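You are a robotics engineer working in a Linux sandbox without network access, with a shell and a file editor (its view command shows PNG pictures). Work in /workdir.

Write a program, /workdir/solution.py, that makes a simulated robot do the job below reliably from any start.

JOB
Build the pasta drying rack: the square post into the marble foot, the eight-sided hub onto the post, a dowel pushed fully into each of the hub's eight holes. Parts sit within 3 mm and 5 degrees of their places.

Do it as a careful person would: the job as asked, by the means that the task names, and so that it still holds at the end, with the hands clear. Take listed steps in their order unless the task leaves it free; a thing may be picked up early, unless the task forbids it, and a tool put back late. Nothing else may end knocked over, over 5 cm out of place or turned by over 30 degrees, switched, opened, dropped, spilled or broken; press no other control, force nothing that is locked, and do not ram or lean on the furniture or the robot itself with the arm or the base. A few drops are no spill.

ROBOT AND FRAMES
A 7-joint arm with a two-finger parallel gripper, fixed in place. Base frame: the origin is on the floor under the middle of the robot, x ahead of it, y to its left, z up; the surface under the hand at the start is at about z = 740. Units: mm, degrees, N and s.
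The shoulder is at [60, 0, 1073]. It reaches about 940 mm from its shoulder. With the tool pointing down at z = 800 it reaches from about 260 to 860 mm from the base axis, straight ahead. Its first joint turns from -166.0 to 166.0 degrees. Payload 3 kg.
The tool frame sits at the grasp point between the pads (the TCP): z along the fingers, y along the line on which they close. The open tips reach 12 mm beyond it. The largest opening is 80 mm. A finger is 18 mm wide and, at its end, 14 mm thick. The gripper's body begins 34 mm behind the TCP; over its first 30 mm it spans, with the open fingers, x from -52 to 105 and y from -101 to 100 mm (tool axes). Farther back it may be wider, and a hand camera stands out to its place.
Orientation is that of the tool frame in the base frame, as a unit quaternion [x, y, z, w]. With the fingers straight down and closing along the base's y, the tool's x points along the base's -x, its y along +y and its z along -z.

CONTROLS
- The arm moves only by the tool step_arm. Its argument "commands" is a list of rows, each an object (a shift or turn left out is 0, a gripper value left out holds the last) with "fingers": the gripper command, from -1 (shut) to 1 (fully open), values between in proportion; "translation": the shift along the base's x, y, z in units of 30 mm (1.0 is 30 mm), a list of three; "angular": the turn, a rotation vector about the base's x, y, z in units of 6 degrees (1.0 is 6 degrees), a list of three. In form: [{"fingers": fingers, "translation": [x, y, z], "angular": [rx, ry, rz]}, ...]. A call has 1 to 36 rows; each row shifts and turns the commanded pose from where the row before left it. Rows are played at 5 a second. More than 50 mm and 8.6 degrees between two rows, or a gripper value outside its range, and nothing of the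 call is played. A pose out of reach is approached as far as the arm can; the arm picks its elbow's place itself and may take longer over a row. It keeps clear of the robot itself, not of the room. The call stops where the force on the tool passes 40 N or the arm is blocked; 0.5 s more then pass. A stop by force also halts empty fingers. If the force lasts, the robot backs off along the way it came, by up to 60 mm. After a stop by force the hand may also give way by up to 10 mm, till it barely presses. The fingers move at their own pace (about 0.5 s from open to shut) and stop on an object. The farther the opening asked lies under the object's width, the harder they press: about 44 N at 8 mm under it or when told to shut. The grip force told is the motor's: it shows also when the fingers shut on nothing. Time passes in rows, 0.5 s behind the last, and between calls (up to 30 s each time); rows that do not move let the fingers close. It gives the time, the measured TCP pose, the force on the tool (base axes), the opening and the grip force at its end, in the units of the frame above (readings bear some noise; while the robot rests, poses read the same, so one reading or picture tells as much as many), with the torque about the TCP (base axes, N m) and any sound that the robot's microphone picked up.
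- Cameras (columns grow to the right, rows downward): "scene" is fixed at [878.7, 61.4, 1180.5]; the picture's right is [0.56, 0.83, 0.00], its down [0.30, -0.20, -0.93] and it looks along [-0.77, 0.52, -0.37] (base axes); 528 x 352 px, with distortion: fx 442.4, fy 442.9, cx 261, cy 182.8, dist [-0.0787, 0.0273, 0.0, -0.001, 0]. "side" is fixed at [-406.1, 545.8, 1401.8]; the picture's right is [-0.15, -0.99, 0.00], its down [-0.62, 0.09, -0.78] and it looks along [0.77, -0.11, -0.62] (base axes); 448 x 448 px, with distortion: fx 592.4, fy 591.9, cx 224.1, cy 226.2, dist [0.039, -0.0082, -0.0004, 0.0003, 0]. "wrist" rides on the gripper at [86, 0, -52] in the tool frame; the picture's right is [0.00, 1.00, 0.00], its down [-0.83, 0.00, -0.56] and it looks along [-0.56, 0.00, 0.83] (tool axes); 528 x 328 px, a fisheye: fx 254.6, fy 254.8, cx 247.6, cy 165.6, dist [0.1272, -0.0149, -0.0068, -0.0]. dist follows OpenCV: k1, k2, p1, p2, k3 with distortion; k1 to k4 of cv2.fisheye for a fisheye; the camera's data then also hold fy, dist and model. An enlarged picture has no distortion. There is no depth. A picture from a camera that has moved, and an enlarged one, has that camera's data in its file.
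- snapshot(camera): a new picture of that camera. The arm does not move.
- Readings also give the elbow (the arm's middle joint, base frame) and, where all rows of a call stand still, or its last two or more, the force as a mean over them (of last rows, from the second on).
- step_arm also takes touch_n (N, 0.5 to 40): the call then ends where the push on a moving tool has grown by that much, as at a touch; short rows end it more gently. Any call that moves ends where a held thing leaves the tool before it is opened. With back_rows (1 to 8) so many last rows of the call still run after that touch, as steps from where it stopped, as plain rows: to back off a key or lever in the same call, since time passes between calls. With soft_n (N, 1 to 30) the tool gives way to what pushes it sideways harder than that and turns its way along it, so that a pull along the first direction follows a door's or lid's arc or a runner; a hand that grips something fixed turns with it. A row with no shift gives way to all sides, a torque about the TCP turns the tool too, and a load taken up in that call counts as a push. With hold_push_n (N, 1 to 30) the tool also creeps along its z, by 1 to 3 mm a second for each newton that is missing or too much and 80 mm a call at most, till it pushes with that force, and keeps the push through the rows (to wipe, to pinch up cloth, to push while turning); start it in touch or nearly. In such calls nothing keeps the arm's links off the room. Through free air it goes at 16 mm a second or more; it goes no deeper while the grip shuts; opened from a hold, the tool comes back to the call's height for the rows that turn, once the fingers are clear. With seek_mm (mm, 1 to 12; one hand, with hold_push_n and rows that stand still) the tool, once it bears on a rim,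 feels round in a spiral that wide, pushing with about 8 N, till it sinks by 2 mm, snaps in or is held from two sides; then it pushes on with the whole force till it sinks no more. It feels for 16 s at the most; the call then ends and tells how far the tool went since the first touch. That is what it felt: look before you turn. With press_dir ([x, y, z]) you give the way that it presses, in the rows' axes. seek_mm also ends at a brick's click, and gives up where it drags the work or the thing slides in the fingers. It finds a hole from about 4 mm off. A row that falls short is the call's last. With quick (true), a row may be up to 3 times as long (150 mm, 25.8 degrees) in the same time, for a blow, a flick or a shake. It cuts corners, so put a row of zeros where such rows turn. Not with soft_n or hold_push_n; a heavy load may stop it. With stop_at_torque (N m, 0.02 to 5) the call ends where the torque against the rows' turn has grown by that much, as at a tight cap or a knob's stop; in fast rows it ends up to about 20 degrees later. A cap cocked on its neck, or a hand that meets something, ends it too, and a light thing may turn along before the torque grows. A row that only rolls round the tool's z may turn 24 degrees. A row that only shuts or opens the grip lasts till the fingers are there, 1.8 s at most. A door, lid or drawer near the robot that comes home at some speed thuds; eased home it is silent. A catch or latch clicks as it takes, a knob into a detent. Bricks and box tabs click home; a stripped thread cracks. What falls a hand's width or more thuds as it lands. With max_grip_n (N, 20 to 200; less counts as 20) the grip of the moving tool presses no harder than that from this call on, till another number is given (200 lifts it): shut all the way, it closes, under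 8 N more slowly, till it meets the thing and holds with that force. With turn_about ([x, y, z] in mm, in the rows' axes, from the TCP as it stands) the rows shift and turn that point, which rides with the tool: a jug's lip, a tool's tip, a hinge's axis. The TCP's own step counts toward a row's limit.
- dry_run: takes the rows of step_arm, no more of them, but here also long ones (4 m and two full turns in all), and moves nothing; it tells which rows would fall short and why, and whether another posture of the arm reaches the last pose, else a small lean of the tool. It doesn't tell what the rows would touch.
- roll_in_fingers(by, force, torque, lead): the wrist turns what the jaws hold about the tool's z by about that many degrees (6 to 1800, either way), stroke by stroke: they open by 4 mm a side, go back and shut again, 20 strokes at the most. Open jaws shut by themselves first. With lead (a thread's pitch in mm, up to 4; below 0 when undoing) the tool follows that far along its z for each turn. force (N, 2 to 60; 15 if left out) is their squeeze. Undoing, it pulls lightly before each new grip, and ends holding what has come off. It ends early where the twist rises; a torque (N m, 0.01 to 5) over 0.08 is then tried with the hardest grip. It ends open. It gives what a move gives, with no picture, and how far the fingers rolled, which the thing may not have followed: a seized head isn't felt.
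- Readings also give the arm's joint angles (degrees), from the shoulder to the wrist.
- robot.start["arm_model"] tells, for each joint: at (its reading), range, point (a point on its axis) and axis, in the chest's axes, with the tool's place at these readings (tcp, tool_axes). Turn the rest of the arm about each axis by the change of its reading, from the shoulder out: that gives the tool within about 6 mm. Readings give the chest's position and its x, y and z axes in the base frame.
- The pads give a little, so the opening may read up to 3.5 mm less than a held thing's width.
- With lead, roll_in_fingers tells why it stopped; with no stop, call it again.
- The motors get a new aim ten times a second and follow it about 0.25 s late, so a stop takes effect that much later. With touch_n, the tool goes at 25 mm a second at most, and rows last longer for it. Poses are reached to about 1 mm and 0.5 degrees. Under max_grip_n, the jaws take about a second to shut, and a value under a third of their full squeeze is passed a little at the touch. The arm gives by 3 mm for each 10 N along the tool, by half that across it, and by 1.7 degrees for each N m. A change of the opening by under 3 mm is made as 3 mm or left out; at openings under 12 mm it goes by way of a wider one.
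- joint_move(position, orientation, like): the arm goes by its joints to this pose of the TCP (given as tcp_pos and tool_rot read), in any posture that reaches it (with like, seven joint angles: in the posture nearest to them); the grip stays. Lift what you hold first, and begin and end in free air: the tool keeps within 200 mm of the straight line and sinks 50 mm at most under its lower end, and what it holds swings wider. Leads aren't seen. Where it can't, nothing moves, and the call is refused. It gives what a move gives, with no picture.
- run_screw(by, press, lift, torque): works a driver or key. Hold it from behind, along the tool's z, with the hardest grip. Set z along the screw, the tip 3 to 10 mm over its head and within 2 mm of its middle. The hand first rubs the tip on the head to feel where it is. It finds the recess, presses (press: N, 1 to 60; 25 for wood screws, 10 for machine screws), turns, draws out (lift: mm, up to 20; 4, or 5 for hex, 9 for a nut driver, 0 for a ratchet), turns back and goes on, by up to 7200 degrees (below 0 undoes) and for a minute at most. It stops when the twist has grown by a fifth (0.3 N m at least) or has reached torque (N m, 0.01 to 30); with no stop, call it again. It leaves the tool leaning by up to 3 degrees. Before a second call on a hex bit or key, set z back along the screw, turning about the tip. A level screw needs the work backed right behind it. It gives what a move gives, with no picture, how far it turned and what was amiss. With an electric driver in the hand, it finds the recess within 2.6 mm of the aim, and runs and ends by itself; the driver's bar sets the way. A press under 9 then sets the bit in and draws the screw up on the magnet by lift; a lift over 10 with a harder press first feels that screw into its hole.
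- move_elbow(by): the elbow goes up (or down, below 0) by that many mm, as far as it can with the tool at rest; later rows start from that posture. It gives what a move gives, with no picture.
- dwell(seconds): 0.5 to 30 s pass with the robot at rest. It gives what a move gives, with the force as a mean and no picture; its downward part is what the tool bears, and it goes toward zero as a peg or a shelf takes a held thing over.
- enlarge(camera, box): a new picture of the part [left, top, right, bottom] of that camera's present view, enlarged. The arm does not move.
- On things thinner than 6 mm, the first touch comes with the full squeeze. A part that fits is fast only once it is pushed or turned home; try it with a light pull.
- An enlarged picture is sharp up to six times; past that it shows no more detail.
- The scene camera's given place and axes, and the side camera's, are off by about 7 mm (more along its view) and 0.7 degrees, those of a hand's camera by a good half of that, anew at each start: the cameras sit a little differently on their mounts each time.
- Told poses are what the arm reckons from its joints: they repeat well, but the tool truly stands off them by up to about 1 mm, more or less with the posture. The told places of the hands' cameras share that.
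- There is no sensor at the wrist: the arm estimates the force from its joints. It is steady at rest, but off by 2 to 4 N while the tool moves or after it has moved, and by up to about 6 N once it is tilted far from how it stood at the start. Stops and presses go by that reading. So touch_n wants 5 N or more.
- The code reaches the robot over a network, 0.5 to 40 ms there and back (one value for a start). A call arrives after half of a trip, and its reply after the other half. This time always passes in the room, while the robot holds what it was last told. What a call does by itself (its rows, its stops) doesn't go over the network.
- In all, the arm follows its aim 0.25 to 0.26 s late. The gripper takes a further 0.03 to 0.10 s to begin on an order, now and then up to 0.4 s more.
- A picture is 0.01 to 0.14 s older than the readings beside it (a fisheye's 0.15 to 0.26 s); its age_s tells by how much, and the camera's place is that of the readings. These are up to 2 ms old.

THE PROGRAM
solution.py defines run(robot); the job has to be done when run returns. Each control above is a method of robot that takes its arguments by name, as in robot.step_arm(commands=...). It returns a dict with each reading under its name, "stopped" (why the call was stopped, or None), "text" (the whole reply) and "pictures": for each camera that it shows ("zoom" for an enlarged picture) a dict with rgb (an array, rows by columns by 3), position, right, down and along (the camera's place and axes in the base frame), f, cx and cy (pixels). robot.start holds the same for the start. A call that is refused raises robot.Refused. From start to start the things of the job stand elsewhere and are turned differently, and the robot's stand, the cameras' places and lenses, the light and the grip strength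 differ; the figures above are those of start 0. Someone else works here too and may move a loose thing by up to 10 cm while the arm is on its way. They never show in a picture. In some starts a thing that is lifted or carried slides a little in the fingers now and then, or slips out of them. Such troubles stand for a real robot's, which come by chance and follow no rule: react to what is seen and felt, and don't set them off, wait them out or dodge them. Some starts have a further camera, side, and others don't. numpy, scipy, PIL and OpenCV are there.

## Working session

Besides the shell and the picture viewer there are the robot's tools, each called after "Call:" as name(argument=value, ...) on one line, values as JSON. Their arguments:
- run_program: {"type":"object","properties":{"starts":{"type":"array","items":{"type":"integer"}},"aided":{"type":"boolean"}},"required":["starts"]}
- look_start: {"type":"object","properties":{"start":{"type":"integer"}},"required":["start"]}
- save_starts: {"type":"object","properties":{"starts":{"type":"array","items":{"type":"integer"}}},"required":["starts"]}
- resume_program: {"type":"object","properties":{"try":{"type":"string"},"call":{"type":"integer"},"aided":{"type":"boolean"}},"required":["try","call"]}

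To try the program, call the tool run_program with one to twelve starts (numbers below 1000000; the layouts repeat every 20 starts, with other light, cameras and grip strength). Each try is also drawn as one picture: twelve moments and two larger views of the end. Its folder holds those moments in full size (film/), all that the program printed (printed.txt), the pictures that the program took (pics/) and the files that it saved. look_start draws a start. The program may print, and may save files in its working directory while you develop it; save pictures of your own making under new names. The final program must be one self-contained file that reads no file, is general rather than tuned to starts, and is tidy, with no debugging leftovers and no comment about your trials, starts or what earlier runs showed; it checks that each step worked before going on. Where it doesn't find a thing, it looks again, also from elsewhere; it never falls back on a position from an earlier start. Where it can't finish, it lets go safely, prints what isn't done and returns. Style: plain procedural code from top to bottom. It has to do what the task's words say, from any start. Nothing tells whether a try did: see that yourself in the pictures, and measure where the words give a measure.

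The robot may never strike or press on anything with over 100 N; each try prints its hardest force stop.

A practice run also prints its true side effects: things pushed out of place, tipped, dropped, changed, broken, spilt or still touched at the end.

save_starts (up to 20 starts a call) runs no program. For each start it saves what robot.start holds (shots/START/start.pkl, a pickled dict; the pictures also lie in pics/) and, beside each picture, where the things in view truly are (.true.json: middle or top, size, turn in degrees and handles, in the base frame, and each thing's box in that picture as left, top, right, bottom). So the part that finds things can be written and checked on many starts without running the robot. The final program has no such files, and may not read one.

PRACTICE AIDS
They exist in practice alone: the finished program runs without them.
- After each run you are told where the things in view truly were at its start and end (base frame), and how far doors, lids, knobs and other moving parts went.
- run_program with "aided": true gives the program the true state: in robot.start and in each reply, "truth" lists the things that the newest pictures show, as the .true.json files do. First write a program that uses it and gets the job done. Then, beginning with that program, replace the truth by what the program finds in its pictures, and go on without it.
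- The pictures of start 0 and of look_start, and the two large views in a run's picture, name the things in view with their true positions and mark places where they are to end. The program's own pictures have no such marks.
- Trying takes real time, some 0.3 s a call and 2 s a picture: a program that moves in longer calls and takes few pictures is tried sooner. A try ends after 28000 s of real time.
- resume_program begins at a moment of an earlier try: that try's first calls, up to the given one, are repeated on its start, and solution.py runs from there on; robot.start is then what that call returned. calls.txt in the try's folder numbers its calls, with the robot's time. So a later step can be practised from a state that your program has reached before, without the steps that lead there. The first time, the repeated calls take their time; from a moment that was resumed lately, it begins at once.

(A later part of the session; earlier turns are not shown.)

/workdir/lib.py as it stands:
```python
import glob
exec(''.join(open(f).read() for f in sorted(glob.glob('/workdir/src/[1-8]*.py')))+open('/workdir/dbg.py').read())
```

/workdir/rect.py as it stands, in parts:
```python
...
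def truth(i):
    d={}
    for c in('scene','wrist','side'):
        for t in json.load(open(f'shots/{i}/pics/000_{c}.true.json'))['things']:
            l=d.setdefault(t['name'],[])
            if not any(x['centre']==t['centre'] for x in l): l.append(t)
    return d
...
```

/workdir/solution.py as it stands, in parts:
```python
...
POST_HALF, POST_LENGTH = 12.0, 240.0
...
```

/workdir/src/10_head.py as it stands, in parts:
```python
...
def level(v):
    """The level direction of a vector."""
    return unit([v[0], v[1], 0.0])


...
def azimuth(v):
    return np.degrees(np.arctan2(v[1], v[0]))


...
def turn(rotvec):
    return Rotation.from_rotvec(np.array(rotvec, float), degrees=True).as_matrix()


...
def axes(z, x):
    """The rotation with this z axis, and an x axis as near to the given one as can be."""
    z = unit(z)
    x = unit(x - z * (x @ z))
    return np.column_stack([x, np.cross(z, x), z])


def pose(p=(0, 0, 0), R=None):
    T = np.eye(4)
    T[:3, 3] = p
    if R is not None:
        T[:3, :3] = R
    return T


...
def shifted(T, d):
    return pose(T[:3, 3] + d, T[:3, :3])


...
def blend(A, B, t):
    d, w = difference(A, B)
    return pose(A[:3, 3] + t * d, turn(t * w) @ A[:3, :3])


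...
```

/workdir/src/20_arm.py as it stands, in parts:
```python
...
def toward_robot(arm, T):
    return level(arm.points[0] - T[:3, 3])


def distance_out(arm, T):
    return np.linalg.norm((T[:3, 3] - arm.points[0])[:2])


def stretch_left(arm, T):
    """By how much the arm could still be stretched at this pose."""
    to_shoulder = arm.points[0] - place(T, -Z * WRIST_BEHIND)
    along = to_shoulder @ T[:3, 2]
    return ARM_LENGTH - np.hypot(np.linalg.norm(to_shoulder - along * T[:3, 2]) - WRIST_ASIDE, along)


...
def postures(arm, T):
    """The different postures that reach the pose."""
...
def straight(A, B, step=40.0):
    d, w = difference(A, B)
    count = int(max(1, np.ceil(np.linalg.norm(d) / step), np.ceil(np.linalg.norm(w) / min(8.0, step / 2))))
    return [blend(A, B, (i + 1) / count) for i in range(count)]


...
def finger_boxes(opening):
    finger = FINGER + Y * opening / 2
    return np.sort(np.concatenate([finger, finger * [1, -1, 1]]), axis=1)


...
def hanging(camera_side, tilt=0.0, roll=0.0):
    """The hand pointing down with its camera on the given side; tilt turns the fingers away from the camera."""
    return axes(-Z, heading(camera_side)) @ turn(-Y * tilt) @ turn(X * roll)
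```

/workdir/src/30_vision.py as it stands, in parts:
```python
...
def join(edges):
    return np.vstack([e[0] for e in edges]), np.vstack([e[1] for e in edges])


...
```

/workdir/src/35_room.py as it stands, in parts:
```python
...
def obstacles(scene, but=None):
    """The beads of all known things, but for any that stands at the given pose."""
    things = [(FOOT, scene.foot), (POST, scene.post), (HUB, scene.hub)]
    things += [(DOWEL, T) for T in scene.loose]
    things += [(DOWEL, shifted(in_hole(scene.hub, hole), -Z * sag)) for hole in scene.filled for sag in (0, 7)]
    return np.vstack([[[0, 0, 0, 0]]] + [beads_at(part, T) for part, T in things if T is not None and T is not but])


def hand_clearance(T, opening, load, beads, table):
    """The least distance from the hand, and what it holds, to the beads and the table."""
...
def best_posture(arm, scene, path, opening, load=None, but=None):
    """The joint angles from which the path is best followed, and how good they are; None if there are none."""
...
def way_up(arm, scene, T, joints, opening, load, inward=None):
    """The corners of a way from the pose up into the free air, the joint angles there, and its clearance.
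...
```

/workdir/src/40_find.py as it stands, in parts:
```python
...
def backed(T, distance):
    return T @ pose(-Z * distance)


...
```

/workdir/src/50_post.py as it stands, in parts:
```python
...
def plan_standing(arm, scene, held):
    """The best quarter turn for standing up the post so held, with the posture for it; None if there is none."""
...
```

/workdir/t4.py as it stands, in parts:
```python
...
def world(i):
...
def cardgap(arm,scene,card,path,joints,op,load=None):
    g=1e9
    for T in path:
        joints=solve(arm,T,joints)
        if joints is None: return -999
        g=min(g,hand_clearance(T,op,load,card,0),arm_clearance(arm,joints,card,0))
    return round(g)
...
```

```bash
cd /workdir; cat exp6.py; echo ------; cat exp5.py; echo -----; cat rect.py; python3 t4.py 2>&1 | cut -c1-220; ls runs
```

```text
def tr(arm,name,near=None):
    r=arm.robot.snapshot(camera='scene')
    l=[t for t in r.get('truth',[]) if t['name']==name]
    if near is not None: l=sorted(l,key=lambda t:np.linalg.norm(np.array(t['centre'])-near))[:1]
    return [(t['centre'],t['yaw'],t['tilt']) for t in l]
def run(robot):
    arm,s=load(robot,'010_start0/s');hub,held,out=s.hub,s.held,s.out
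    side=np.cross(Z,out);A=arm.aim
    for dy,dz in((0,1),(0,-1),(0,2),(0,-2),(2,0),(-2,0),(0,3),(0,-3),(3,0),(-3,0)):
        glide(arm,shifted(A,out*6+side*dy+Z*dz),5)
        glide(arm,shifted(A,side*dy+Z*dz),2)
        f0=arm.force@out;log=[]
        tip0=place(arm.tcp@held,-Z*80)-place(hub,Z*40)
        for k in range(6):
            st=follow(arm,[shifted(arm.aim,-out*1.5*i) for i in(1,2)]+[shifted(arm.aim,-out*3)]*2,touch_n=9)
            tip=place(arm.tcp@held,-Z*80)-place(hub,Z*40)
            log.append('%.0f:%.1f/%.1f'%(40-tip@out,arm.force@out-f0,arm.force[2]))
            if arm.force@out-f0>4: break
        print(dy,dz,'start side %.1f up %.1f'%(tip0@side,tip0[2]),' '.join(log),tr(arm,'eight-sided hub'))
        glide(arm,shifted(A,out*6+side*dy+Z*dz),3)
    print(arm.text)
------
def tr(arm,name,near=None):
    r=arm.robot.snapshot(camera='scene')
    l=[t for t in r.get('truth',[]) if t['name']==name]
    if near is not None: l=sorted(l,key=lambda t:np.linalg.norm(np.array(t['centre'])-near))[:1]
    return [(t['centre'],t['yaw'],t['tilt']) for t in l]
def run(robot):
    arm,s=load(robot,'009_start0/e');hub=s.hub
    print(arm.range.tolist())
    glide(arm,shifted(arm.aim,Z*40));set_fingers(arm,22)
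    dw=pose([367,458,758],axes(heading(128),Z))
    R=hanging(128,-20);print(R)
    G=pose(dw[:3,3],R)@pose(-Z*3)
    T=shifted(G,Z*70-heading(128)*30)
    q=postures(arm,T);print(q)
    tell(arm,'j',jump(arm,shifted(T,Z*300),postures(arm,shifted(T,Z*300))[0]))
    tell(arm,'g',glide(arm,T))
    v=close_view(arm,ends(dw,160),25)
    dw,quality=fit([v],dowel_edges,dw,(1,3,3),(2,.3,.01));print('dowel',dw[:3,3],dw[:3,2],quality);draw(v,[(dowel_edges,dw)],'dowel')
    G=pose(dw[:3,3],hanging(azimuth(dw[:3,2]),-20))@pose(-Z*3)
    glide(arm,shifted(G,Z*25));tell(arm,'down',glide(arm,G,8,touch_n=10));set_fingers(arm,0);tell(arm,'grip')
    held=inverse(arm.tcp)@dw
    def inhand(tag):
        nonlocal held
        P=arm.tcp@held
        v=close_view(arm,place(P,np.linspace(-Z*80,Z*80,17)),12)
        P2,quality=fit([v],dowel_edges,P,(3,3,3),(2,5,.01),(3,2,1,.5,.3));held=inverse(v.tcp)@P2
        print(tag,'held',held[:3,3],'pitch %.2f yaw %.2f'%(np.degrees(np.arcsin(held[2,2])),np.degrees(np.arcsin(held[1,2]))),'tip',place(held,-Z*80),quality,arm.opening);draw(v,[(dowel_edges,P2)],tag)
    print('pitch',np.degrees(np.arcsin(held[2,2])))
    inhand('grip')
    tell(arm,'lift',glide(arm,shifted(arm.aim,Z*40),10));inhand('lift')
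    tell(arm,'lift',glide(arm,shifted(arm.aim,Z*320)));inhand('up')
    out=max((heading(azimuth(hub[:3,0])+45*k) for k in range(8)),key=lambda o:o@level(hub[:3,3]-arm.points[0]))
    def target(depth):
        o=max((hub[:3,:3]@heading(45*k) for k in range(8)),key=lambda o:o@out)
        c=place(hub,Z*40)+o*(40+80-depth)
        Rh=axes(held[:3,2],np.cross(held[:3,2],Y))
        return pose(c,axes(o,np.cross(o,np.cross(o,Z))))@inverse(pose(held[:3,3],Rh))
    T=target(0);print(T)
    V=shifted(T,Z*75-out*85+np.cross(Z,out)*40)
    q=postures(arm,shifted(V,Z*50));print(q,postures(arm,T))
    tell(arm,'j',jump(arm,shifted(V,Z*50),q[0]));inhand('over')
    for side in(-40,40):
        V=shifted(T,Z*75-out*75+np.cross(Z,out)*side);tell(arm,'g',glide(arm,V))
        v=close_view(arm,ring_of(hub,43,(28,52,78)),8);v.blockers.append((*ends(v.tcp@held,160),7.5))
        hub,quality=fit([v],hub_edges,hub,3,1);print('hub',show(hub),quality);draw(v,[(hub_edges,hub)],'hub')
    T=target(-4)
    glide(arm,shifted(T,Z*75));tell(arm,'g',glide(arm,T,20));settle(arm,T,ends(held,160));tell(arm,'settled')
    save(arm,'s',hub=hub,held=held,out=out)
    scene_zoom(arm,place(hub,Z*40),70,'side');wide_view(arm)
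    print(tr(arm,'dowel',arm.tcp[:3,3]),tr(arm,'eight-sided hub'))
    for k in range(14):
        st=glide(arm,shifted(arm.aim,-out*3),1.5,touch_n=9)
        tip=place(arm.tcp@held,-Z*80)-place(hub,Z*40)
        print(k,'depth %.1f side %.1f up %.1f'%(40-tip@out,tip@np.cross(Z,out),tip[2]),'F out %.1f'%(arm.force@out),arm.force,st,tr(arm,'dowel',arm.tcp[:3,3]),tr(arm,'eight-sided hub'))
        if st: break
    scene_zoom(arm,place(hub,Z*40),70,'side');inhand('in')
    set_fingers(arm,24);glide(arm,shifted(arm.aim,Z*75),15)
    print(tr(arm,'dowel',arm.tcp[:3,3]),tr(arm,'eight-sided hub'))
    save(arm,'e',hub=hub,held=held,out=out)
-----
import pickle,numpy as np,cv2,json,sys
from base import px
def truth(i):
    d={}
    for c in('scene','wrist','side'):
        for t in json.load(open(f'shots/{i}/pics/000_{c}.true.json'))['things']:
            l=d.setdefault(t['name'],[])
            if not any(x['centre']==t['centre'] for x in l): l.append(t)
    return d
if __name__=='__main__':
  U=np.array([1,1,0])/2**.5;V=np.array([-1,1,0])/2**.5
  ims=[]
  for i in (0,6,9,2):
    s=pickle.load(open(f'shots/{i}/start.pkl','rb'));t=truth(i)
    o=np.array(t['whey pan'][0]['centre']) if 'whey pan' in t else np.array([615,360,0]);o[2]=0
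    u,v=np.meshgrid(np.arange(-150,650,1.5),np.arange(-200,650,1.5))
    P=o+u.reshape(-1,1)*U+v.reshape(-1,1)*V+[0,0,740]
    c=s['pictures']['wrist'];q=px(c,P).astype(np.float32).reshape(*u.shape,2)
    im=cv2.remap(c['rgb'],q[...,0],q[...,1],cv2.INTER_LINEAR)[::-1,:,::-1].copy()
    for k in range(-100,650,100):
        cv2.line(im,(int((k+150)/1.5),0),(int((k+150)/1.5),600),(0,255,0),1);cv2.line(im,(0,int((650-k)/1.5)),(600,int((650-k)/1.5)),(0,255,0),1)
        cv2.putText(im,str(k),(int((k+150)/1.5),12),0,.4,(0,0,255));cv2.putText(im,str(k),(0,int((650-k)/1.5)),0,.4,(0,0,255))
    ims.append(im)
  cv2.imwrite('tmp/a.png',np.vstack([np.hstack(ims[:2]),np.hstack(ims[2:])]))
  for i in range(20):
    t=truth(i)
    if 'whey pan' in t:
        o=np.array(t['whey pan'][0]['centre']);print(i,'pan',round(o@U),round(o@V),[(n,round((np.array(t[n][0]['centre'])-o)@U),round((np.array(t[n][0]['centre'])-o)@V)) for n in('square post','marble foot','eight-sided hub','dowel rest') if n in t])
0 lean 12 tilt 20 len 123 depth 8.9 tail v+1 v 291 stretch 54 gaps 56 65 card 24 17 stand [  81.   13.   -3.  127. -133.   37.  -29.] dir -24 212 0.6s
1 lean 12 tilt 20 len 168 depth 8.9 tail v-1 v 336 stretch 14 gaps 68 53 card -1 6 stand [  55.   17.    1.  113. -145.   23.  -28.] dir -14 197 0.5s
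2 lean 12 tilt 20 len 183 depth 8.9 tail v-1 v 321 stretch 61 gaps 68 53 card -1 -1 stand [  78.   15.   -1.  117. -110.   40.  -48.] dir -35 210 0.5s
3 lean 12 tilt 20 len 123 depth 8.9 tail v-1 v 372 stretch 52 gaps 68 60 card 20 13 stand [  84.   17.   -4.  122. -114.   44.  -39.] dir -37 256 0.6s
4 lean 12 tilt 20 len 123 depth 8.9 tail v+1 v 294 stretch 91 gaps 68 54 card 18 6 stand [ 38.  33.  16. 100.  63.  77.  50.] dir 82 53 0.6s
5 lean 12 tilt 20 len 138 depth 8.9 tail v-1 v 382 stretch 48 gaps 68 63 card 25 19 stand [  79.   15.   -4.  122. -125.   37.  -36.] dir -28 244 0.5s
6 lean 12 tilt 20 len 123 depth 8.9 tail v-1 v 329 stretch 61 gaps 68 69 card -1 -1 stand [  64.   10.   -1.  130. -140.   36.  -25.] dir -20 223 0.5s
7 lean 12 tilt 20 len 123 depth 8.9 tail v-1 v 301 stretch 67 gaps 62 54 card -1 -1 stand [  76.   18.   -4.  120. -125.   38.  -35.] dir -29 200 0.5s
8 lean 12 tilt 20 len 123 depth 8.9 tail v-1 v 262 stretch 160 gaps 70 53 card -1 -1 stand [ 30.  20.  13. 119.  66.  78.  43.] dir 81 59 0.6s
9 the post lies where the hand can't grip it
10 lean 12 tilt 20 len 168 depth 8.9 tail v-1 v 287 stretch 115 gaps 67 60 card -1 -1 stand [  90.    5.  -21.  131. -131.   33.  -32.] dir -24 187 0.5s
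11 lean 12 tilt 20 len 123 depth 8.9 tail v-1 v 352 stretch 118 gaps 70 75 card 0 -1 stand [ 45.  16.  17. 126.  82.  64.  42.] dir 63 107 0.5s
12 lean 12 tilt 20 len 153 depth 8.9 tail v-1 v 364 stretch 36 gaps 68 50 card 10 4 stand [ 64.  21.   0. 113. 101.  49.  49.] dir 44 122 0.6s
13 lean 15 tilt 20 len 154 depth 10.3 tail v-1 v 335 stretch 5 gaps 70 53 card -1 -1 stand [  62.   21.    1.  109. -147.   23.  -27.] dir -13 194 0.5s
14 lean 12 tilt 20 len 123 depth 8.9 tail v-1 v 281 stretch 42 gaps 65 50 card -1 -1 stand [  77.   19.   -4.  118. -124.   38.  -36.] dir -29 190 0.5s
15 lean 15 tilt 20 len 199 depth 10.3 tail v-1 v 313 stretch 6 gaps 63 58 card -1 -1 stand [  66.   19.    1.  105. -142.   18.  -33.] dir -13 202 0.5s
16 lean 12 tilt 20 len 123 depth 8.9 tail v-1 v 320 stretch 102 gaps 68 64 card -1 -1 stand [ 41.  31.  15. 103.  62.  80.  48.] dir 84 70 0.6s
17 lean 12 tilt 20 len 123 depth 8.9 tail v+1 v 348 stretch 23 gaps 64 56 card 62 38 stand [ 32.  20.  18. 120.  80.  64.  45.] dir 65 139 0.5s
18 lean 12 tilt 20 len 123 depth 8.9 tail v-1 v 288 stretch 8 gaps 61 45 card -1 -1 stand [  73.   27.   -4.  106. -123.   33.  -39.] dir -27 176 0.5s
19 lean 12 tilt 10 len 122 depth 8.4 tail v-1 v 323 stretch 10 gaps 71 51 card -1 1 stand [27. 41. 21. 93. 73. 73. 50.] dir 73 85 0.5s
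002_start1
003_start0
004_start0
005_start0
006_start0
007_start0
008_start0
009_start0
010_start0
011_start0
012_start0
```

View /workdir/start0/pics/000_scene.png

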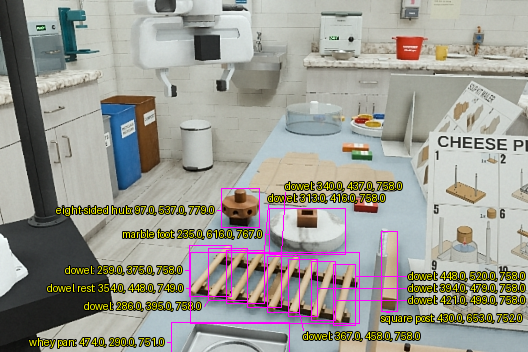

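View /workdir/start0/pics/000_side.png

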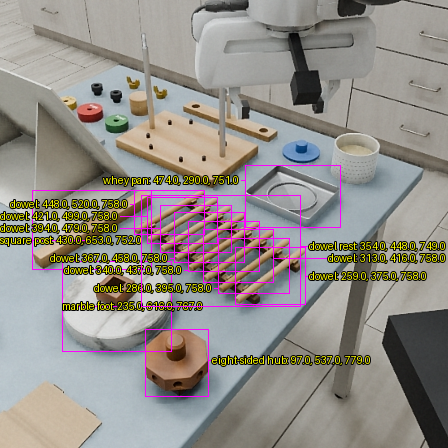

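```bash
cd /workdir; cat > t5.py <<'E'
from t4 import *
import multiprocessing as mp
def one(i):
    arm,scene,card,pu,pv=world(i)
    post = scene.post
    outward = level(np.cross(post[:3, 2], Z)); outward *= -np.sign(outward @ toward_robot(arm, post))
    a=level(post[:3,2]); a=a*np.sign(a@V)
    out=['layout %d post u %.0f v %.0f r %.0f az %.0f'%(i,post[:3,3]@U-pu,post[:3,3]@V-pv,distance_out(arm,post),azimuth(post[:3,3]-arm.points[0]))]
    standing={}
    for sgn in(-1,1):
      along=a*sgn   # sgn -1: the down end points to -v, tail +v
      for tilt in(20,10,0):
        res=[]
        for length in(105,120,150,180,210):
          for lean in(12,18,24,30,36):
            R = turn(np.cross(-Z, outward) * lean) @ hanging(azimuth(-along), tilt)
            spot = post[:3, 3] + along * (POST_LENGTH / 2 - length)
            sideways = R[:, 1] * np.sign(R[:, 1] @ outward) * min(lean / 6, 2)
            on_axis = pose(spot + sideways, R)
            lowest = (finger_boxes(POST_OPENING) * R[2]).min(1).sum(1).min() + on_axis[2, 3] - scene.table
            depth = max((1.0 - lowest) / -R[2, 2], 5.0)
            grip = backed(on_axis, depth)
            if depth>15 or hand_clearance(grip, POST_OPENING, None, obstacles(scene, post), scene.table - 2) < 2.5: continue
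            held = pose(Z * depth + R.T @ (post[:3, 3] - spot), axes(R.T @ along, -Z))
            joints, _ = best_posture(arm, scene, [backed(grip, 80), grip], POST_OPENING, but=post)
            if joints is None: continue
            if (tilt,length) not in standing: standing[tilt,length]=plan_standing(arm,scene,held)
            H=backed(grip,80);corners,_,gap=way_up(arm,scene,H,joints,36,None,-outward)
            g1=cardgap(arm,scene,card,straight(grip,H,20)+straight(H,corners[0],20)+straight(*corners,20),joints,36)
            g0=cardgap(arm,scene,card,[grip],joints,36)
            res.append('%d/%d:%d,%d%s'%(length,lean,g0,g1,'' if standing[tilt,length] else 'X'));break
        out.append('   tail %+d tilt %2d  '%(-sgn,tilt)+'  '.join(res))
    return '\n'.join(out)
if __name__=='__main__':
    with mp.Pool(8) as p:
        for s in p.map(one,range(20)): print(s)
E
nproc; time python3 t5.py
```

```text
2
layout 0 post u 226 v 288 r 751 az 60
   tail +1 tilt 20  105/12:21,24  120/12:22,24
   tail +1 tilt 10  105/12:18,2  120/12:19,11
   tail +1 tilt  0  105/12:11,-1X  120/12:16,-1  150/12:18,9
   tail -1 tilt 20  105/12:11,-1  210/12:-1,-1
   tail -1 tilt 10  105/12:14,-1  120/12:10,-1  150/12:-1,-1  180/12:-1,-1  210/12:-1,-1
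   tail -1 tilt  0  105/12:16,1X  120/12:16,-1  150/12:-1,-1  180/12:-1,-1  210/12:-1,-1
layout 1 post u 225 v 385 r 828 az 52
   tail +1 tilt 20  
   tail +1 tilt 10  
   tail +1 tilt  0  
   tail -1 tilt 20  180/12:12,-1  210/12:6,-1
   tail -1 tilt 10  180/12:16,-1  210/12:16,-1
   tail -1 tilt  0  210/12:18,-1
layout 2 post u 204 v 384 r 808 az 66
   tail +1 tilt 20  
   tail +1 tilt 10  
   tail +1 tilt  0  
   tail -1 tilt 20  180/12:28,-1
   tail -1 tilt 10  210/12:18,-1
   tail -1 tilt  0  210/12:32,4
layout 3 post u 204 v 375 r 789 az 63
   tail +1 tilt 20  
   tail +1 tilt 10  105/12:58,55
   tail +1 tilt  0  105/12:40,38  120/12:51,44
   tail -1 tilt 20  105/12:35,25  120/12:24,20  150/12:12,0
   tail -1 tilt 10  105/12:47,36  120/12:36,31  150/12:20,17  180/12:10,-1  210/12:9,-1
   tail -1 tilt  0  120/12:51,44  150/12:31,31  180/12:18,18  210/12:13,-1
layout 4 post u 229 v 291 r 734 az 53
   tail +1 tilt 20  105/12:8,13  120/12:17,18  150/12:40,40
   tail +1 tilt 10  105/12:4,6  120/12:6,10  150/12:20,20
   tail +1 tilt  0  105/12:1,-1  120/12:1,-1  150/12:8,8
   tail -1 tilt 20  105/12:-1,-1  210/12:-1,-1
   tail -1 tilt 10  105/12:-1,-1  120/12:-1,-1  150/12:-1,-1  180/12:-1,-1  210/12:-1,-1
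   tail -1 tilt  0  105/12:2,3  120/12:1,-1  150/12:1,-1  180/12:-2,-1  210/12:-1,-1
layout 5 post u 211 v 400 r 802 az 64
   tail +1 tilt 20  
   tail +1 tilt 10  
   tail +1 tilt  0  
   tail -1 tilt 20  150/12:24,13  180/12:16,-1  210/12:12,-1
   tail -1 tilt 10  150/12:33,32  180/12:23,11  210/12:16,-1
   tail -1 tilt  0  180/12:31,31  210/12:20,11
layout 6 post u 228 v 332 r 781 az 52
   tail +1 tilt 20  
   tail +1 tilt 10  210/12:98,88
   tail +1 tilt  0  105/12:20,9X  120/12:24,21
   tail -1 tilt 20  105/12:17,-1  120/12:15,-1  150/12:9,-1  180/12:-1,-1
   tail -1 tilt 10  105/12:22,10  120/12:19,-1  150/12:17,-1  180/12:-1,-1  210/12:-1,-1
   tail -1 tilt  0  120/12:24,21  150/12:19,0  180/12:10,-1  210/12:-1,-1
layout 7 post u 212 v 304 r 778 az 57
   tail +1 tilt 20  
   tail +1 tilt 10  
   tail +1 tilt  0  105/12:27,-1X
   tail -1 tilt 20  105/12:21,-1  120/12:14,-1  150/12:-1,-1  180/12:-1,-1  210/12:-1,-1
   tail -1 tilt 10  105/12:25,-1  120/12:25,-1  150/12:2,-1  180/12:-1,-1  210/12:-1,-1
   tail -1 tilt  0  150/12:14,-1  180/12:-1,-1  210/12:-1,-1
layout 8 post u 214 v 265 r 667 az 52
   tail +1 tilt 20  
   tail +1 tilt 10  105/12:18,-1
   tail +1 tilt  0  105/12:3,-1
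   tail -1 tilt 20  105/12:3,-1  120/12:-1,-1  150/12:-1,-1  180/12:-1,-1  210/12:-1,4
   tail -1 tilt 10  105/12:13,-1  120/12:1,-1  150/12:-1,-1  180/12:-1,-1  210/12:-1,-1
   tail -1 tilt  0  150/12:-1,-1  180/12:-1,-1  210/12:-1,-1
layout 9 post u 234 v 303 r 848 az 56
   tail +1 tilt 20  
   tail +1 tilt 10  
   tail +1 tilt  0  
   tail -1 tilt 20  
   tail -1 tilt 10  
   tail -1 tilt  0  
layout 10 post u 219 v 335 r 743 az 60
   tail +1 tilt 20  210/12:120,124
   tail +1 tilt 10  210/12:103,94
   tail +1 tilt  0  
   tail -1 tilt 20  180/12:-1,-1  210/12:-1,-1
   tail -1 tilt 10  180/12:1,-1  210/12:-1,-1
   tail -1 tilt  0  210/12:-1,-1
layout 11 post u 231 v 356 r 730 az 67
   tail +1 tilt 20  180/12:116,115  210/12:142,142
   tail +1 tilt 10  105/12:31,28  180/12:93,76  210/12:119,105
   tail +1 tilt  0  105/12:16,16X  120/12:25,21  210/12:100,-999
   tail -1 tilt 20  105/12:11,7  120/12:4,0  150/12:-1,-1  180/12:-1,-1
   tail -1 tilt 10  105/12:22,15  120/12:12,11  150/12:3,-1  180/12:1,-1  210/12:-1,-1
   tail -1 tilt  0  105/12:37,26X  120/12:25,21  150/12:10,10  180/12:3,-1  210/12:3,-1
layout 12 post u 204 v 397 r 813 az 67
   tail +1 tilt 20  
   tail +1 tilt 10  
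   tail +1 tilt  0  
   tail -1 tilt 20  150/12:13,10  180/12:1,-1  210/12:-1,-1
   tail -1 tilt 10  180/12:9,9  210/12:-1,-1
   tail -1 tilt  0  180/12:21,21  210/12:7,9
layout 13 post u 228 v 369 r 845 az 57
   tail +1 tilt 20  
   tail +1 tilt 10  
   tail +1 tilt  0  
   tail -1 tilt 20  
   tail -1 tilt 10  180/18:7,-1
   tail -1 tilt  0  180/18:13,6
layout 14 post u 221 v 285 r 794 az 59
   tail +1 tilt 20  
   tail +1 tilt 10  105/12:8,6
   tail +1 tilt  0  105/12:5,-1X  120/12:5,-1
   tail -1 tilt 20  105/12:-1,-1  120/12:-1,-1
   tail -1 tilt 10  105/12:0,-1  120/12:2,-1  150/12:-1,-1  180/12:-1,-1  210/12:-1,-1
   tail -1 tilt  0  120/12:5,-1  150/12:5,-1  180/12:-1,-1  210/12:-1,-1
layout 15 post u 229 v 392 r 865 az 62
   tail +1 tilt 20  
   tail +1 tilt 10  
   tail +1 tilt  0  
   tail -1 tilt 20  180/18:12,-1
   tail -1 tilt 10  210/18:17,-1
   tail -1 tilt  0  210/18:21,1
layout 16 post u 220 v 323 r 741 az 60
   tail +1 tilt 20  
   tail +1 tilt 10  105/12:24,25
   tail +1 tilt  0  105/12:17,6  120/12:22,17
   tail -1 tilt 20  105/12:13,-1  120/12:10,-1
   tail -1 tilt 10  105/12:19,5  120/12:15,-1  150/12:14,-1  180/12:-1,-1  210/12:-1,-1
   tail -1 tilt  0  120/12:22,17  150/12:17,-1  180/12:8,-1  210/12:-1,-1
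layout 17 post u 218 v 344 r 782 az 57
   tail +1 tilt 20  105/12:45,52  120/12:52,62  150/12:73,82  180/18:105,116
   tail +1 tilt 10  105/12:40,44  120/12:46,49  150/12:64,59  180/12:86,78  210/18:117,114
   tail +1 tilt  0  105/12:38,19X  120/12:40,32  150/12:51,48  180/12:70,55  210/12:92,71
   tail -1 tilt 20  105/12:34,1  120/12:33,-1  150/12:17,-1  180/12:-1,-1
   tail -1 tilt 10  105/12:39,19  120/12:37,7  150/12:28,-1  180/12:4,-1  210/12:-1,-1
   tail -1 tilt  0  105/12:45,45X  120/12:40,32  150/12:35,6  180/12:17,-1  210/12:-1,-1
layout 18 post u 211 v 292 r 834 az 59
   tail +1 tilt 20  
   tail +1 tilt 10  
   tail +1 tilt  0  
   tail -1 tilt 20  120/12:9,-1  150/12:-1,-1  180/12:-1,-1
   tail -1 tilt 10  150/12:-1,-1  180/12:-1,-1  210/12:-1,-1
   tail -1 tilt  0  150/12:10,-1  180/12:-1,-1  210/12:-1,-1
layout 19 post u 223 v 325 r 826 az 51
   tail +1 tilt 20  105/12:33,33
   tail +1 tilt 10  105/12:17,17
   tail +1 tilt  0  105/12:6,7X  120/12:12,12
   tail -1 tilt 20  105/12:2,-1
   tail -1 tilt 10  105/12:9,8  120/12:4,-1  150/12:2,-1  180/12:0,-1
   tail -1 tilt  0  120/12:12,12  150/12:4,-1  180/12:4,-1  210/12:-1,-1
real	0m31.095s
user	0m58.153s
sys	0m0.721s
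```

```bash
cd /workdir; python3 - <<'E'
from rect import truth
import collections
c=collections.Counter()
for i in range(20):
    for n in truth(i): c[n]+=1
print(c)
print(truth(0)['square post'])
for i in range(20):
    t=truth(i); print(i,t['square post'][0]['yaw'],t['dowel rest'][0]['yaw'] if 'dowel rest' in t else None)
E
cat runs/012_start0/printed.txt | tail -30 | cut -c1-400; ls runs/012_start0 runs/005_start0
```

```text
Counter({'marble foot': 20, 'square post': 20, 'eight-sided hub': 20, 'dowel': 20, 'dowel rest': 16, 'whey pan': 13, 'curd mould': 10, 'follower disc': 8, 'brown mailer right inner wall': 6, 'brown mailer right front ear': 4, 'brown mailer right wall top': 4, 'brown mailer front wall': 3, 'press base': 2, 'brown mailer right outer wall': 2})
[{'name': 'square post', 'centre': [430.0, 653.0, 752.0], 'size': [24.0, 24.0, 240.0], 'yaw': -49.0, 'tilt': 90, 'foot_top_z': [740.0, 764.0], 'box': [381, 231, 397, 311]}]
0 -49.0 -52.0
1 -47.0 -51.0
2 -46.0 -45.0
3 -38.0 -42.0
4 -40.0 -45.0
5 -43.0 -41.0
6 -50.0 -43.0
7 -47.0 -53.0
8 -38.0 None
9 -42.0 -41.0
10 -49.0 -50.0
11 -44.0 -42.0
12 -36.0 -53.0
13 -41.0 -51.0
14 -36.0 -37.0
15 -45.0 -45.0
16 -45.0 -37.0
17 -53.0 None
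18 -41.0 None
19 -40.0 None
0 1 start side 0.6 up 1.2 -1:-0.2/-0.2 2:0.9/-0.6 5:-0.1/-0.9 8:-0.4/-0.8 10:0.2/-0.9 14:0.1/-0.4 [([235.0, 613.0, 997.0], 50.0, 1)]
0 -1 start side 1.0 up -0.9 -1:-0.4/-1.5 2:-0.1/-0.9 5:0.4/0.3 6:5.5/0.7 [([236.0, 610.0, 997.0], 50.0, 1)]
0 2 start side 1.4 up 1.8 -1:-0.6/-0.4 1:0.0/-0.2 4:1.0/-0.1 8:0.2/-1.8 11:0.6/-1.5 14:1.4/-0.5 [([234.0, 613.0, 997.0], 50.0, 2)]
0 -2 start side 1.9 up -2.5 -1:0.8/-1.2 2:-1.0/-1.2 3:3.9/-0.2 6:5.2/-0.9 [([236.0, 608.0, 998.0], 50.0, 2)]
2 0 start side 4.1 up -0.2 -2:0.2/-0.9 1:-0.6/-0.8 3:2.7/-1.2 6:5.7/0.4 [([236.0, 608.0, 998.0], 50.0, 2)]
-2 0 start side 0.8 up -0.2 -1:0.1/-0.1 1:-0.9/0.2 5:0.6/0.3 6:4.6/1.5 [([235.0, 611.0, 997.0], 50.0, 1)]
0 3 start side 3.1 up 3.1 -1:0.1/-0.5 1:0.8/-1.1 4:0.7/-0.2 7:3.4/-0.1 11:1.0/-0.5 14:1.3/-0.2 [([233.0, 612.0, 997.0], 51.0, 2)]
0 -3 start side 4.1 up -2.9 -2:-0.3/-0.4 2:1.3/-0.6 4:5.7/0.0 [([234.0, 611.0, 997.0], 51.0, 1)]
3 0 start side 7.2 up -0.4 -2:0.4/-0.4 1:0.2/-0.7 3:3.9/-0.1 5:6.6/0.0 [([234.0, 609.0, 998.0], 51.0, 2)]
-3 0 start side 1.5 up -0.4 -2:0.8/-0.7 1:1.8/0.6 4:3.6/0.6 6:7.7/1.9 [([234.0, 610.0, 997.0], 51.0, 1)]
t: 277.2
tcp_pos: [223.1, 742.3, 1002.1]
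tool_rot: [0.669, 0.723, 0.118, -0.127]
wrist_force: [0.8, -1.7, -0.5]
torque: [0.33, -0.11, -0.08]
opening: 10.8
grip_force: 44.0
joint angles: [69.3, 32.5, 9.2, 88.9, 1.9, 40.0, -199.5]
elbow: [132.2, 228.0, 1295.9]
joints allow a turn about the tool's z of: [340.0, -30.0]
chest position: [-0.2, -0.3, 1073.0]
chest axes: [[1.0, 0.0, 0.0], [0.0, 1.0, 0.0], [0.0, 0.0, 1.0]]
runs/005_start0:
calls.txt
film
film.png
pics
printed.txt
solution.py

runs/012_start0:
calls.txt
film
film.png
pics
printed.txt
solution.py
```

Call:
look_start(start=9)

```text
t: 0.0
tcp_pos: [331.4, 451.3, 1063.4]
tool_rot: [0.0, 1.0, 0.0, 0.0]
wrist_force: [0.0, 0.0, 0.0]
torque: [0.0, 0.0, 0.0]
opening: 80.1
grip_force: 0.0
joint angles: [58.6, -3.1, 0.3, 123.4, 0.0, 59.7, 59.0]
elbow: [94.0, 56.0, 1392.7]
chest position: [-0.1, -0.0, 1072.9]
chest axes: [[1.0, 0.0, 0.0], [0.0, 1.0, 0.0], [0.0, 0.0, 1.0]]
pictures: runs/013_start9/pics/000_scene.png, runs/013_start9/pics/000_wrist.png, runs/013_start9/pics/000_side.png
```

```bash
cd /workdir; python3 - <<'E'
import cv2,numpy as np
ims=[cv2.imread(f'shots/9/pics/000_{c}.png') for c in('scene','wrist','side')]
ims=[cv2.resize(i,None,fx=1.7,fy=1.7,interpolation=cv2.INTER_CUBIC) for i in ims]
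a=np.vstack(ims[:2]);b=ims[2];b=np.vstack([b,np.zeros((a.shape[0]-b.shape[0],b.shape[1],3),np.uint8)])
cv2.imwrite('tmp/a.png',np.hstack([a,b]))
E
```

```text
(no output)
```

View /workdir/tmp/a.png

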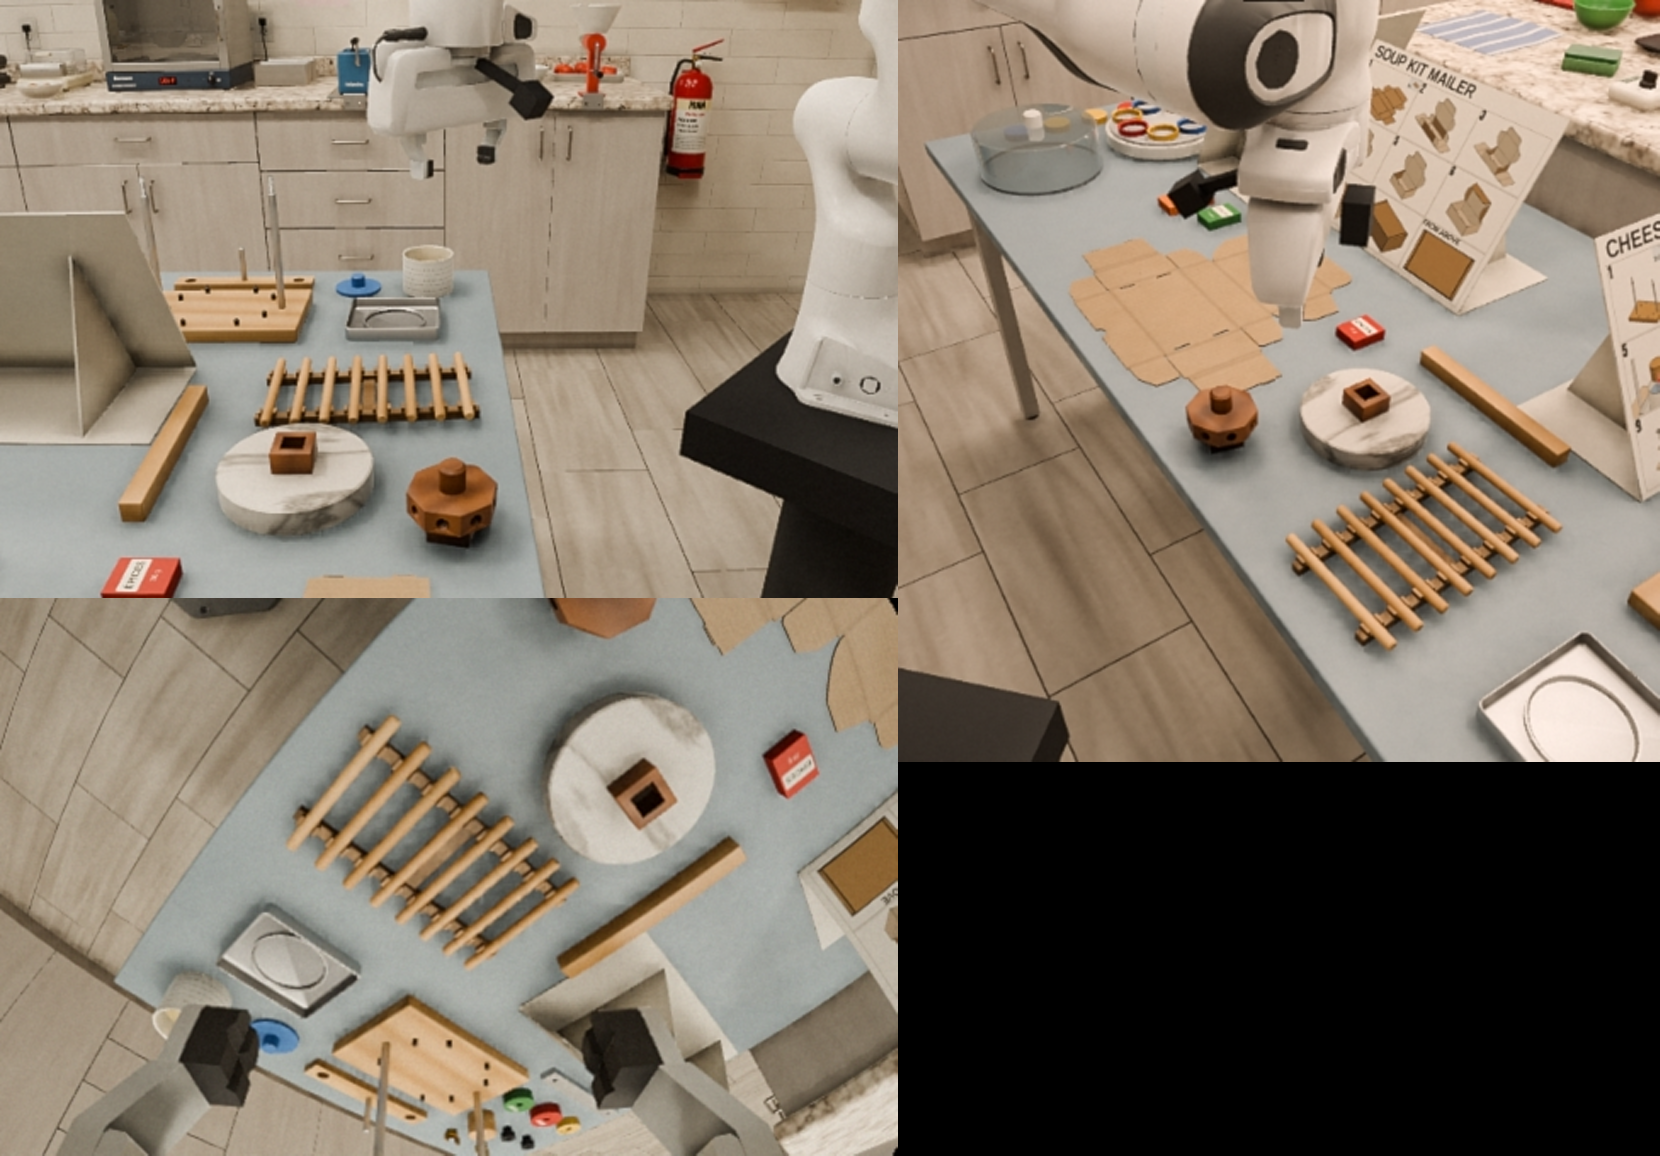

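```bash
cd /workdir; cat > t5.py <<'E'
from t4 import *
import multiprocessing as mp
def one(i):
    arm,scene,card,pu,pv=world(i)
    post = scene.post
    outward = level(np.cross(post[:3, 2], Z)); outward *= -np.sign(outward @ toward_robot(arm, post))
    a=level(post[:3,2]); a=a*np.sign(a@V)
    beads=obstacles(scene,post)
    rows=[]
    for sgn,tilt,length,lean,depth in product((-1,1),(0,10,20),range(105,211,15),range(0,28,3),(6,9,12,15)):
            along=a*sgn
            if tilt==0 and length<120: continue
            R = turn(np.cross(-Z, outward) * lean) @ hanging(azimuth(-along), tilt)
            spot = post[:3, 3] + along * (POST_LENGTH / 2 - length)
            sideways = R[:, 1] * np.sign(R[:, 1] @ outward) * min(lean / 6, 2)
            grip = backed(pose(spot + sideways, R), depth)
            st=min(stretch_left(arm,grip),stretch_left(arm,backed(grip,35)))
            if st<3: continue
            lowest = (finger_boxes(POST_OPENING) * R[2]).min(1).sum(1).min() + grip[2, 3] - scene.table
            if lowest<1: continue
            g=hand_clearance(grip, POST_OPENING, None, beads, 0)
            if g<1.5: continue
            H=backed(grip,35);C=shifted(H,-outward*200+Z*80)
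            cg=min(hand_clearance(T,36,None,card,0) for T in (grip,H,blend(H,C,.15),blend(H,C,.3),blend(H,C,.45)))
            rows.append((min(cg,20)+min(g,6)*2+min(st,15)*.7-depth*.5+tilt*.1,-sgn,tilt,length,lean,depth,round(st),round(g,1),round(cg),round(grip[:3,3]@V-pv),grip))
    rows.sort(key=lambda r:-r[0])
    out=['layout %d post u %.0f v %.0f r %.0f n %d'%(i,post[:3,3]@U-pu,post[:3,3]@V-pv,distance_out(arm,post),len(rows))]
    for r in rows[:3]:
        q=postures(arm,r[-1]);H=backed(r[-1],35);C=shifted(H,-outward*200+Z*80)
        out.append('    tail %+d tilt %2d len %d lean %d depth %d stretch %d gap %.1f card %d v %d'%r[1:-1]+' arm '+str([cardgap(arm,scene,card,[r[-1]]+straight(H,C,20),j,36) for j in q]))
    return '\n'.join(out)
if __name__=='__main__':
    with mp.Pool(2) as p:
        for s in p.map(one,range(20)): print(s)
E
time python3 t5.py
```

```text
layout 0 post u 226 v 288 r 751 n 831
    tail +1 tilt 10 len 180 lean 3 depth 6 stretch 20 gap 9.5 card 21 v 349 arm [26]
    tail +1 tilt 20 len 150 lean 3 depth 9 stretch 16 gap 7.7 card 20 v 321 arm [20]
    tail +1 tilt  0 len 210 lean 3 depth 6 stretch 22 gap 13.8 card 23 v 378 arm [27]
layout 1 post u 225 v 385 r 828 n 135
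    tail -1 tilt 10 len 165 lean 12 depth 12 stretch 17 gap 5.4 card 20 v 338 arm [20]
    tail -1 tilt  0 len 195 lean 15 depth 12 stretch 27 gap 5.7 card 24 v 310 arm [22]
    tail -1 tilt  0 len 195 lean 12 depth 9 stretch 17 gap 8.7 card 18 v 310 arm [18]
layout 2 post u 204 v 384 r 808 n 403
    tail -1 tilt 10 len 135 lean 3 depth 6 stretch 17 gap 10.3 card 21 v 368 arm [26]
    tail -1 tilt 10 len 135 lean 6 depth 6 stretch 25 gap 6.1 card 29 v 368 arm [33]
    tail -1 tilt 10 len 165 lean 6 depth 6 stretch 35 gap 6.9 card 25 v 338 arm [24]
layout 3 post u 204 v 375 r 789 n 706
    tail +1 tilt 10 len 105 lean 3 depth 6 stretch 15 gap 16.3 card 41 v 362 arm [45]
    tail +1 tilt 10 len 105 lean 6 depth 6 stretch 25 gap 12.1 card 43 v 362 arm [51]
    tail -1 tilt 10 len 105 lean 3 depth 6 stretch 22 gap 17.2 card 24 v 389 arm [30]
layout 4 post u 229 v 291 r 734 n 920
    tail +1 tilt 20 len 150 lean 0 depth 6 stretch 50 gap 20.2 card 29 v 323 arm [29]
    tail +1 tilt 20 len 150 lean 3 depth 6 stretch 59 gap 15.9 card 31 v 323 arm [31]
    tail +1 tilt 20 len 165 lean 0 depth 6 stretch 47 gap 11.9 card 42 v 338 arm [42]
layout 5 post u 211 v 400 r 802 n 552
    tail -1 tilt 20 len 105 lean 3 depth 6 stretch 17 gap 8.4 card 29 v 413 arm [25]
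    tail -1 tilt 10 len 120 lean 6 depth 6 stretch 23 gap 8.3 card 32 v 399 arm [42]
    tail -1 tilt 10 len 135 lean 6 depth 6 stretch 27 gap 10.7 card 21 v 384 arm [36]
layout 6 post u 228 v 332 r 781 n 754
    tail +1 tilt 10 len 135 lean 3 depth 6 stretch 15 gap 10.1 card 21 v 348 arm [26]
    tail +1 tilt 10 len 165 lean 6 depth 6 stretch 16 gap 5.9 card 47 v 378 arm [52]
    tail +1 tilt 20 len 105 lean 6 depth 9 stretch 22 gap 7.4 card 24 v 320 arm [24]
layout 7 post u 212 v 304 r 778 n 723
    tail +1 tilt 10 len 135 lean 6 depth 6 stretch 25 gap 6.9 card 22 v 320 arm [23]
    tail +1 tilt 10 len 165 lean 6 depth 6 stretch 16 gap 6.8 card 33 v 350 arm [40]
    tail +1 tilt  0 len 150 lean 6 depth 6 stretch 32 gap 8.8 card 20 v 334 arm [20]
layout 8 post u 214 v 265 r 667 n 661
    tail +1 tilt 10 len 135 lean 12 depth 15 stretch 167 gap 5.7 card 21 v 283 arm [21]
    tail +1 tilt 10 len 150 lean 12 depth 15 stretch 166 gap 5.1 card 23 v 298 arm [23]
    tail +1 tilt 10 len 150 lean 9 depth 12 stretch 156 gap 6.7 card 16 v 297 arm [16]
layout 9 post u 234 v 303 r 848 n 24
    tail -1 tilt  0 len 210 lean 15 depth 12 stretch 7 gap 5.8 card -1 v 213 arm [-1]
    tail -1 tilt  0 len 210 lean 18 depth 15 stretch 17 gap 3.7 card -1 v 213 arm [-1]
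    tail -1 tilt  0 len 210 lean 15 depth 15 stretch 8 gap 8.8 card -1 v 213 arm [-1]
layout 10 post u 219 v 335 r 743 n 768
    tail +1 tilt 20 len 105 lean 0 depth 6 stretch 33 gap 9.2 card 25 v 322 arm [25]
    tail +1 tilt 20 len 120 lean 0 depth 6 stretch 27 gap 9.7 card 33 v 337 arm [33]
    tail +1 tilt 20 len 135 lean 0 depth 6 stretch 21 gap 9.5 card 43 v 352 arm [43]
layout 11 post u 231 v 356 r 730 n 929
    tail +1 tilt 20 len 105 lean 0 depth 6 stretch 45 gap 16.0 card 38 v 343 arm [38]
    tail +1 tilt 20 len 105 lean 3 depth 6 stretch 54 gap 12.1 card 41 v 343 arm [41]
    tail +1 tilt 20 len 120 lean 0 depth 6 stretch 38 gap 13.3 card 51 v 358 arm [51]
layout 12 post u 204 v 397 r 813 n 396
    tail -1 tilt  0 len 135 lean 9 depth 9 stretch 18 gap 6.4 card 38 v 382 arm [48]
    tail -1 tilt  0 len 150 lean 9 depth 9 stretch 21 gap 6.4 card 27 v 367 arm [38]
    tail -1 tilt  0 len 180 lean 12 depth 9 stretch 35 gap 6.9 card 21 v 337 arm [21]
layout 13 post u 228 v 369 r 845 n 46
    tail -1 tilt  0 len 180 lean 21 depth 12 stretch 24 gap 6.3 card 20 v 309 arm [20]
    tail -1 tilt  0 len 180 lean 21 depth 15 stretch 26 gap 6.3 card 20 v 309 arm [20]
    tail -1 tilt  0 len 180 lean 24 depth 15 stretch 32 gap 4.6 card 23 v 309 arm [27]
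layout 14 post u 221 v 285 r 794 n 673
    tail +1 tilt 20 len 135 lean 9 depth 15 stretch 20 gap 6.2 card 26 v 305 arm [26]
    tail +1 tilt 20 len 135 lean 6 depth 12 stretch 11 gap 7.1 card 20 v 304 arm [22]
    tail +1 tilt 10 len 150 lean 9 depth 12 stretch 26 gap 6.6 card 17 v 316 arm [17]
layout 15 post u 229 v 392 r 865 n 37
    tail -1 tilt  0 len 210 lean 27 depth 15 stretch 33 gap 8.5 card 24 v 302 arm [30]
    tail -1 tilt  0 len 210 lean 21 depth 12 stretch 19 gap 9.6 card 17 v 302 arm [22]
    tail -1 tilt  0 len 210 lean 24 depth 15 stretch 27 gap 8.7 card 18 v 302 arm [28]
layout 16 post u 220 v 323 r 741 n 850
    tail +1 tilt 20 len 120 lean 0 depth 6 stretch 35 gap 11.5 card 28 v 325 arm [28]
    tail +1 tilt 20 len 120 lean 3 depth 6 stretch 44 gap 7.0 card 31 v 325 arm [31]
    tail +1 tilt 20 len 135 lean 0 depth 6 stretch 30 gap 9.3 card 39 v 340 arm [39]
layout 17 post u 218 v 344 r 782 n 823
    tail +1 tilt 10 len 105 lean 6 depth 6 stretch 27 gap 15.6 card 27 v 330 arm [29]
    tail +1 tilt 10 len 120 lean 6 depth 6 stretch 22 gap 15.7 card 30 v 345 arm [36]
    tail +1 tilt 10 len 135 lean 6 depth 6 stretch 16 gap 17.0 card 38 v 360 arm [45]
layout 18 post u 211 v 292 r 834 n 147
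    tail +1 tilt  0 len 135 lean 15 depth 15 stretch 11 gap 1.5 card 25 v 307 arm [27]
    tail +1 tilt  0 len 120 lean 12 depth 15 stretch 5 gap 6.8 card 14 v 292 arm [12]
    tail -1 tilt  0 len 120 lean 12 depth 15 stretch 5 gap 6.8 card 14 v 292 arm [12]
layout 19 post u 223 v 325 r 826 n 152
    tail +1 tilt 10 len 105 lean 15 depth 12 stretch 19 gap 8.8 card 22 v 312 arm [22]
    tail +1 tilt 10 len 105 lean 15 depth 15 stretch 21 gap 10.0 card 22 v 312 arm [22]
    tail +1 tilt 10 len 105 lean 18 depth 15 stretch 29 gap 6.9 card 28 v 312 arm [28]
real	0m21.155s
user	0m39.211s
sys	0m1.143s
```

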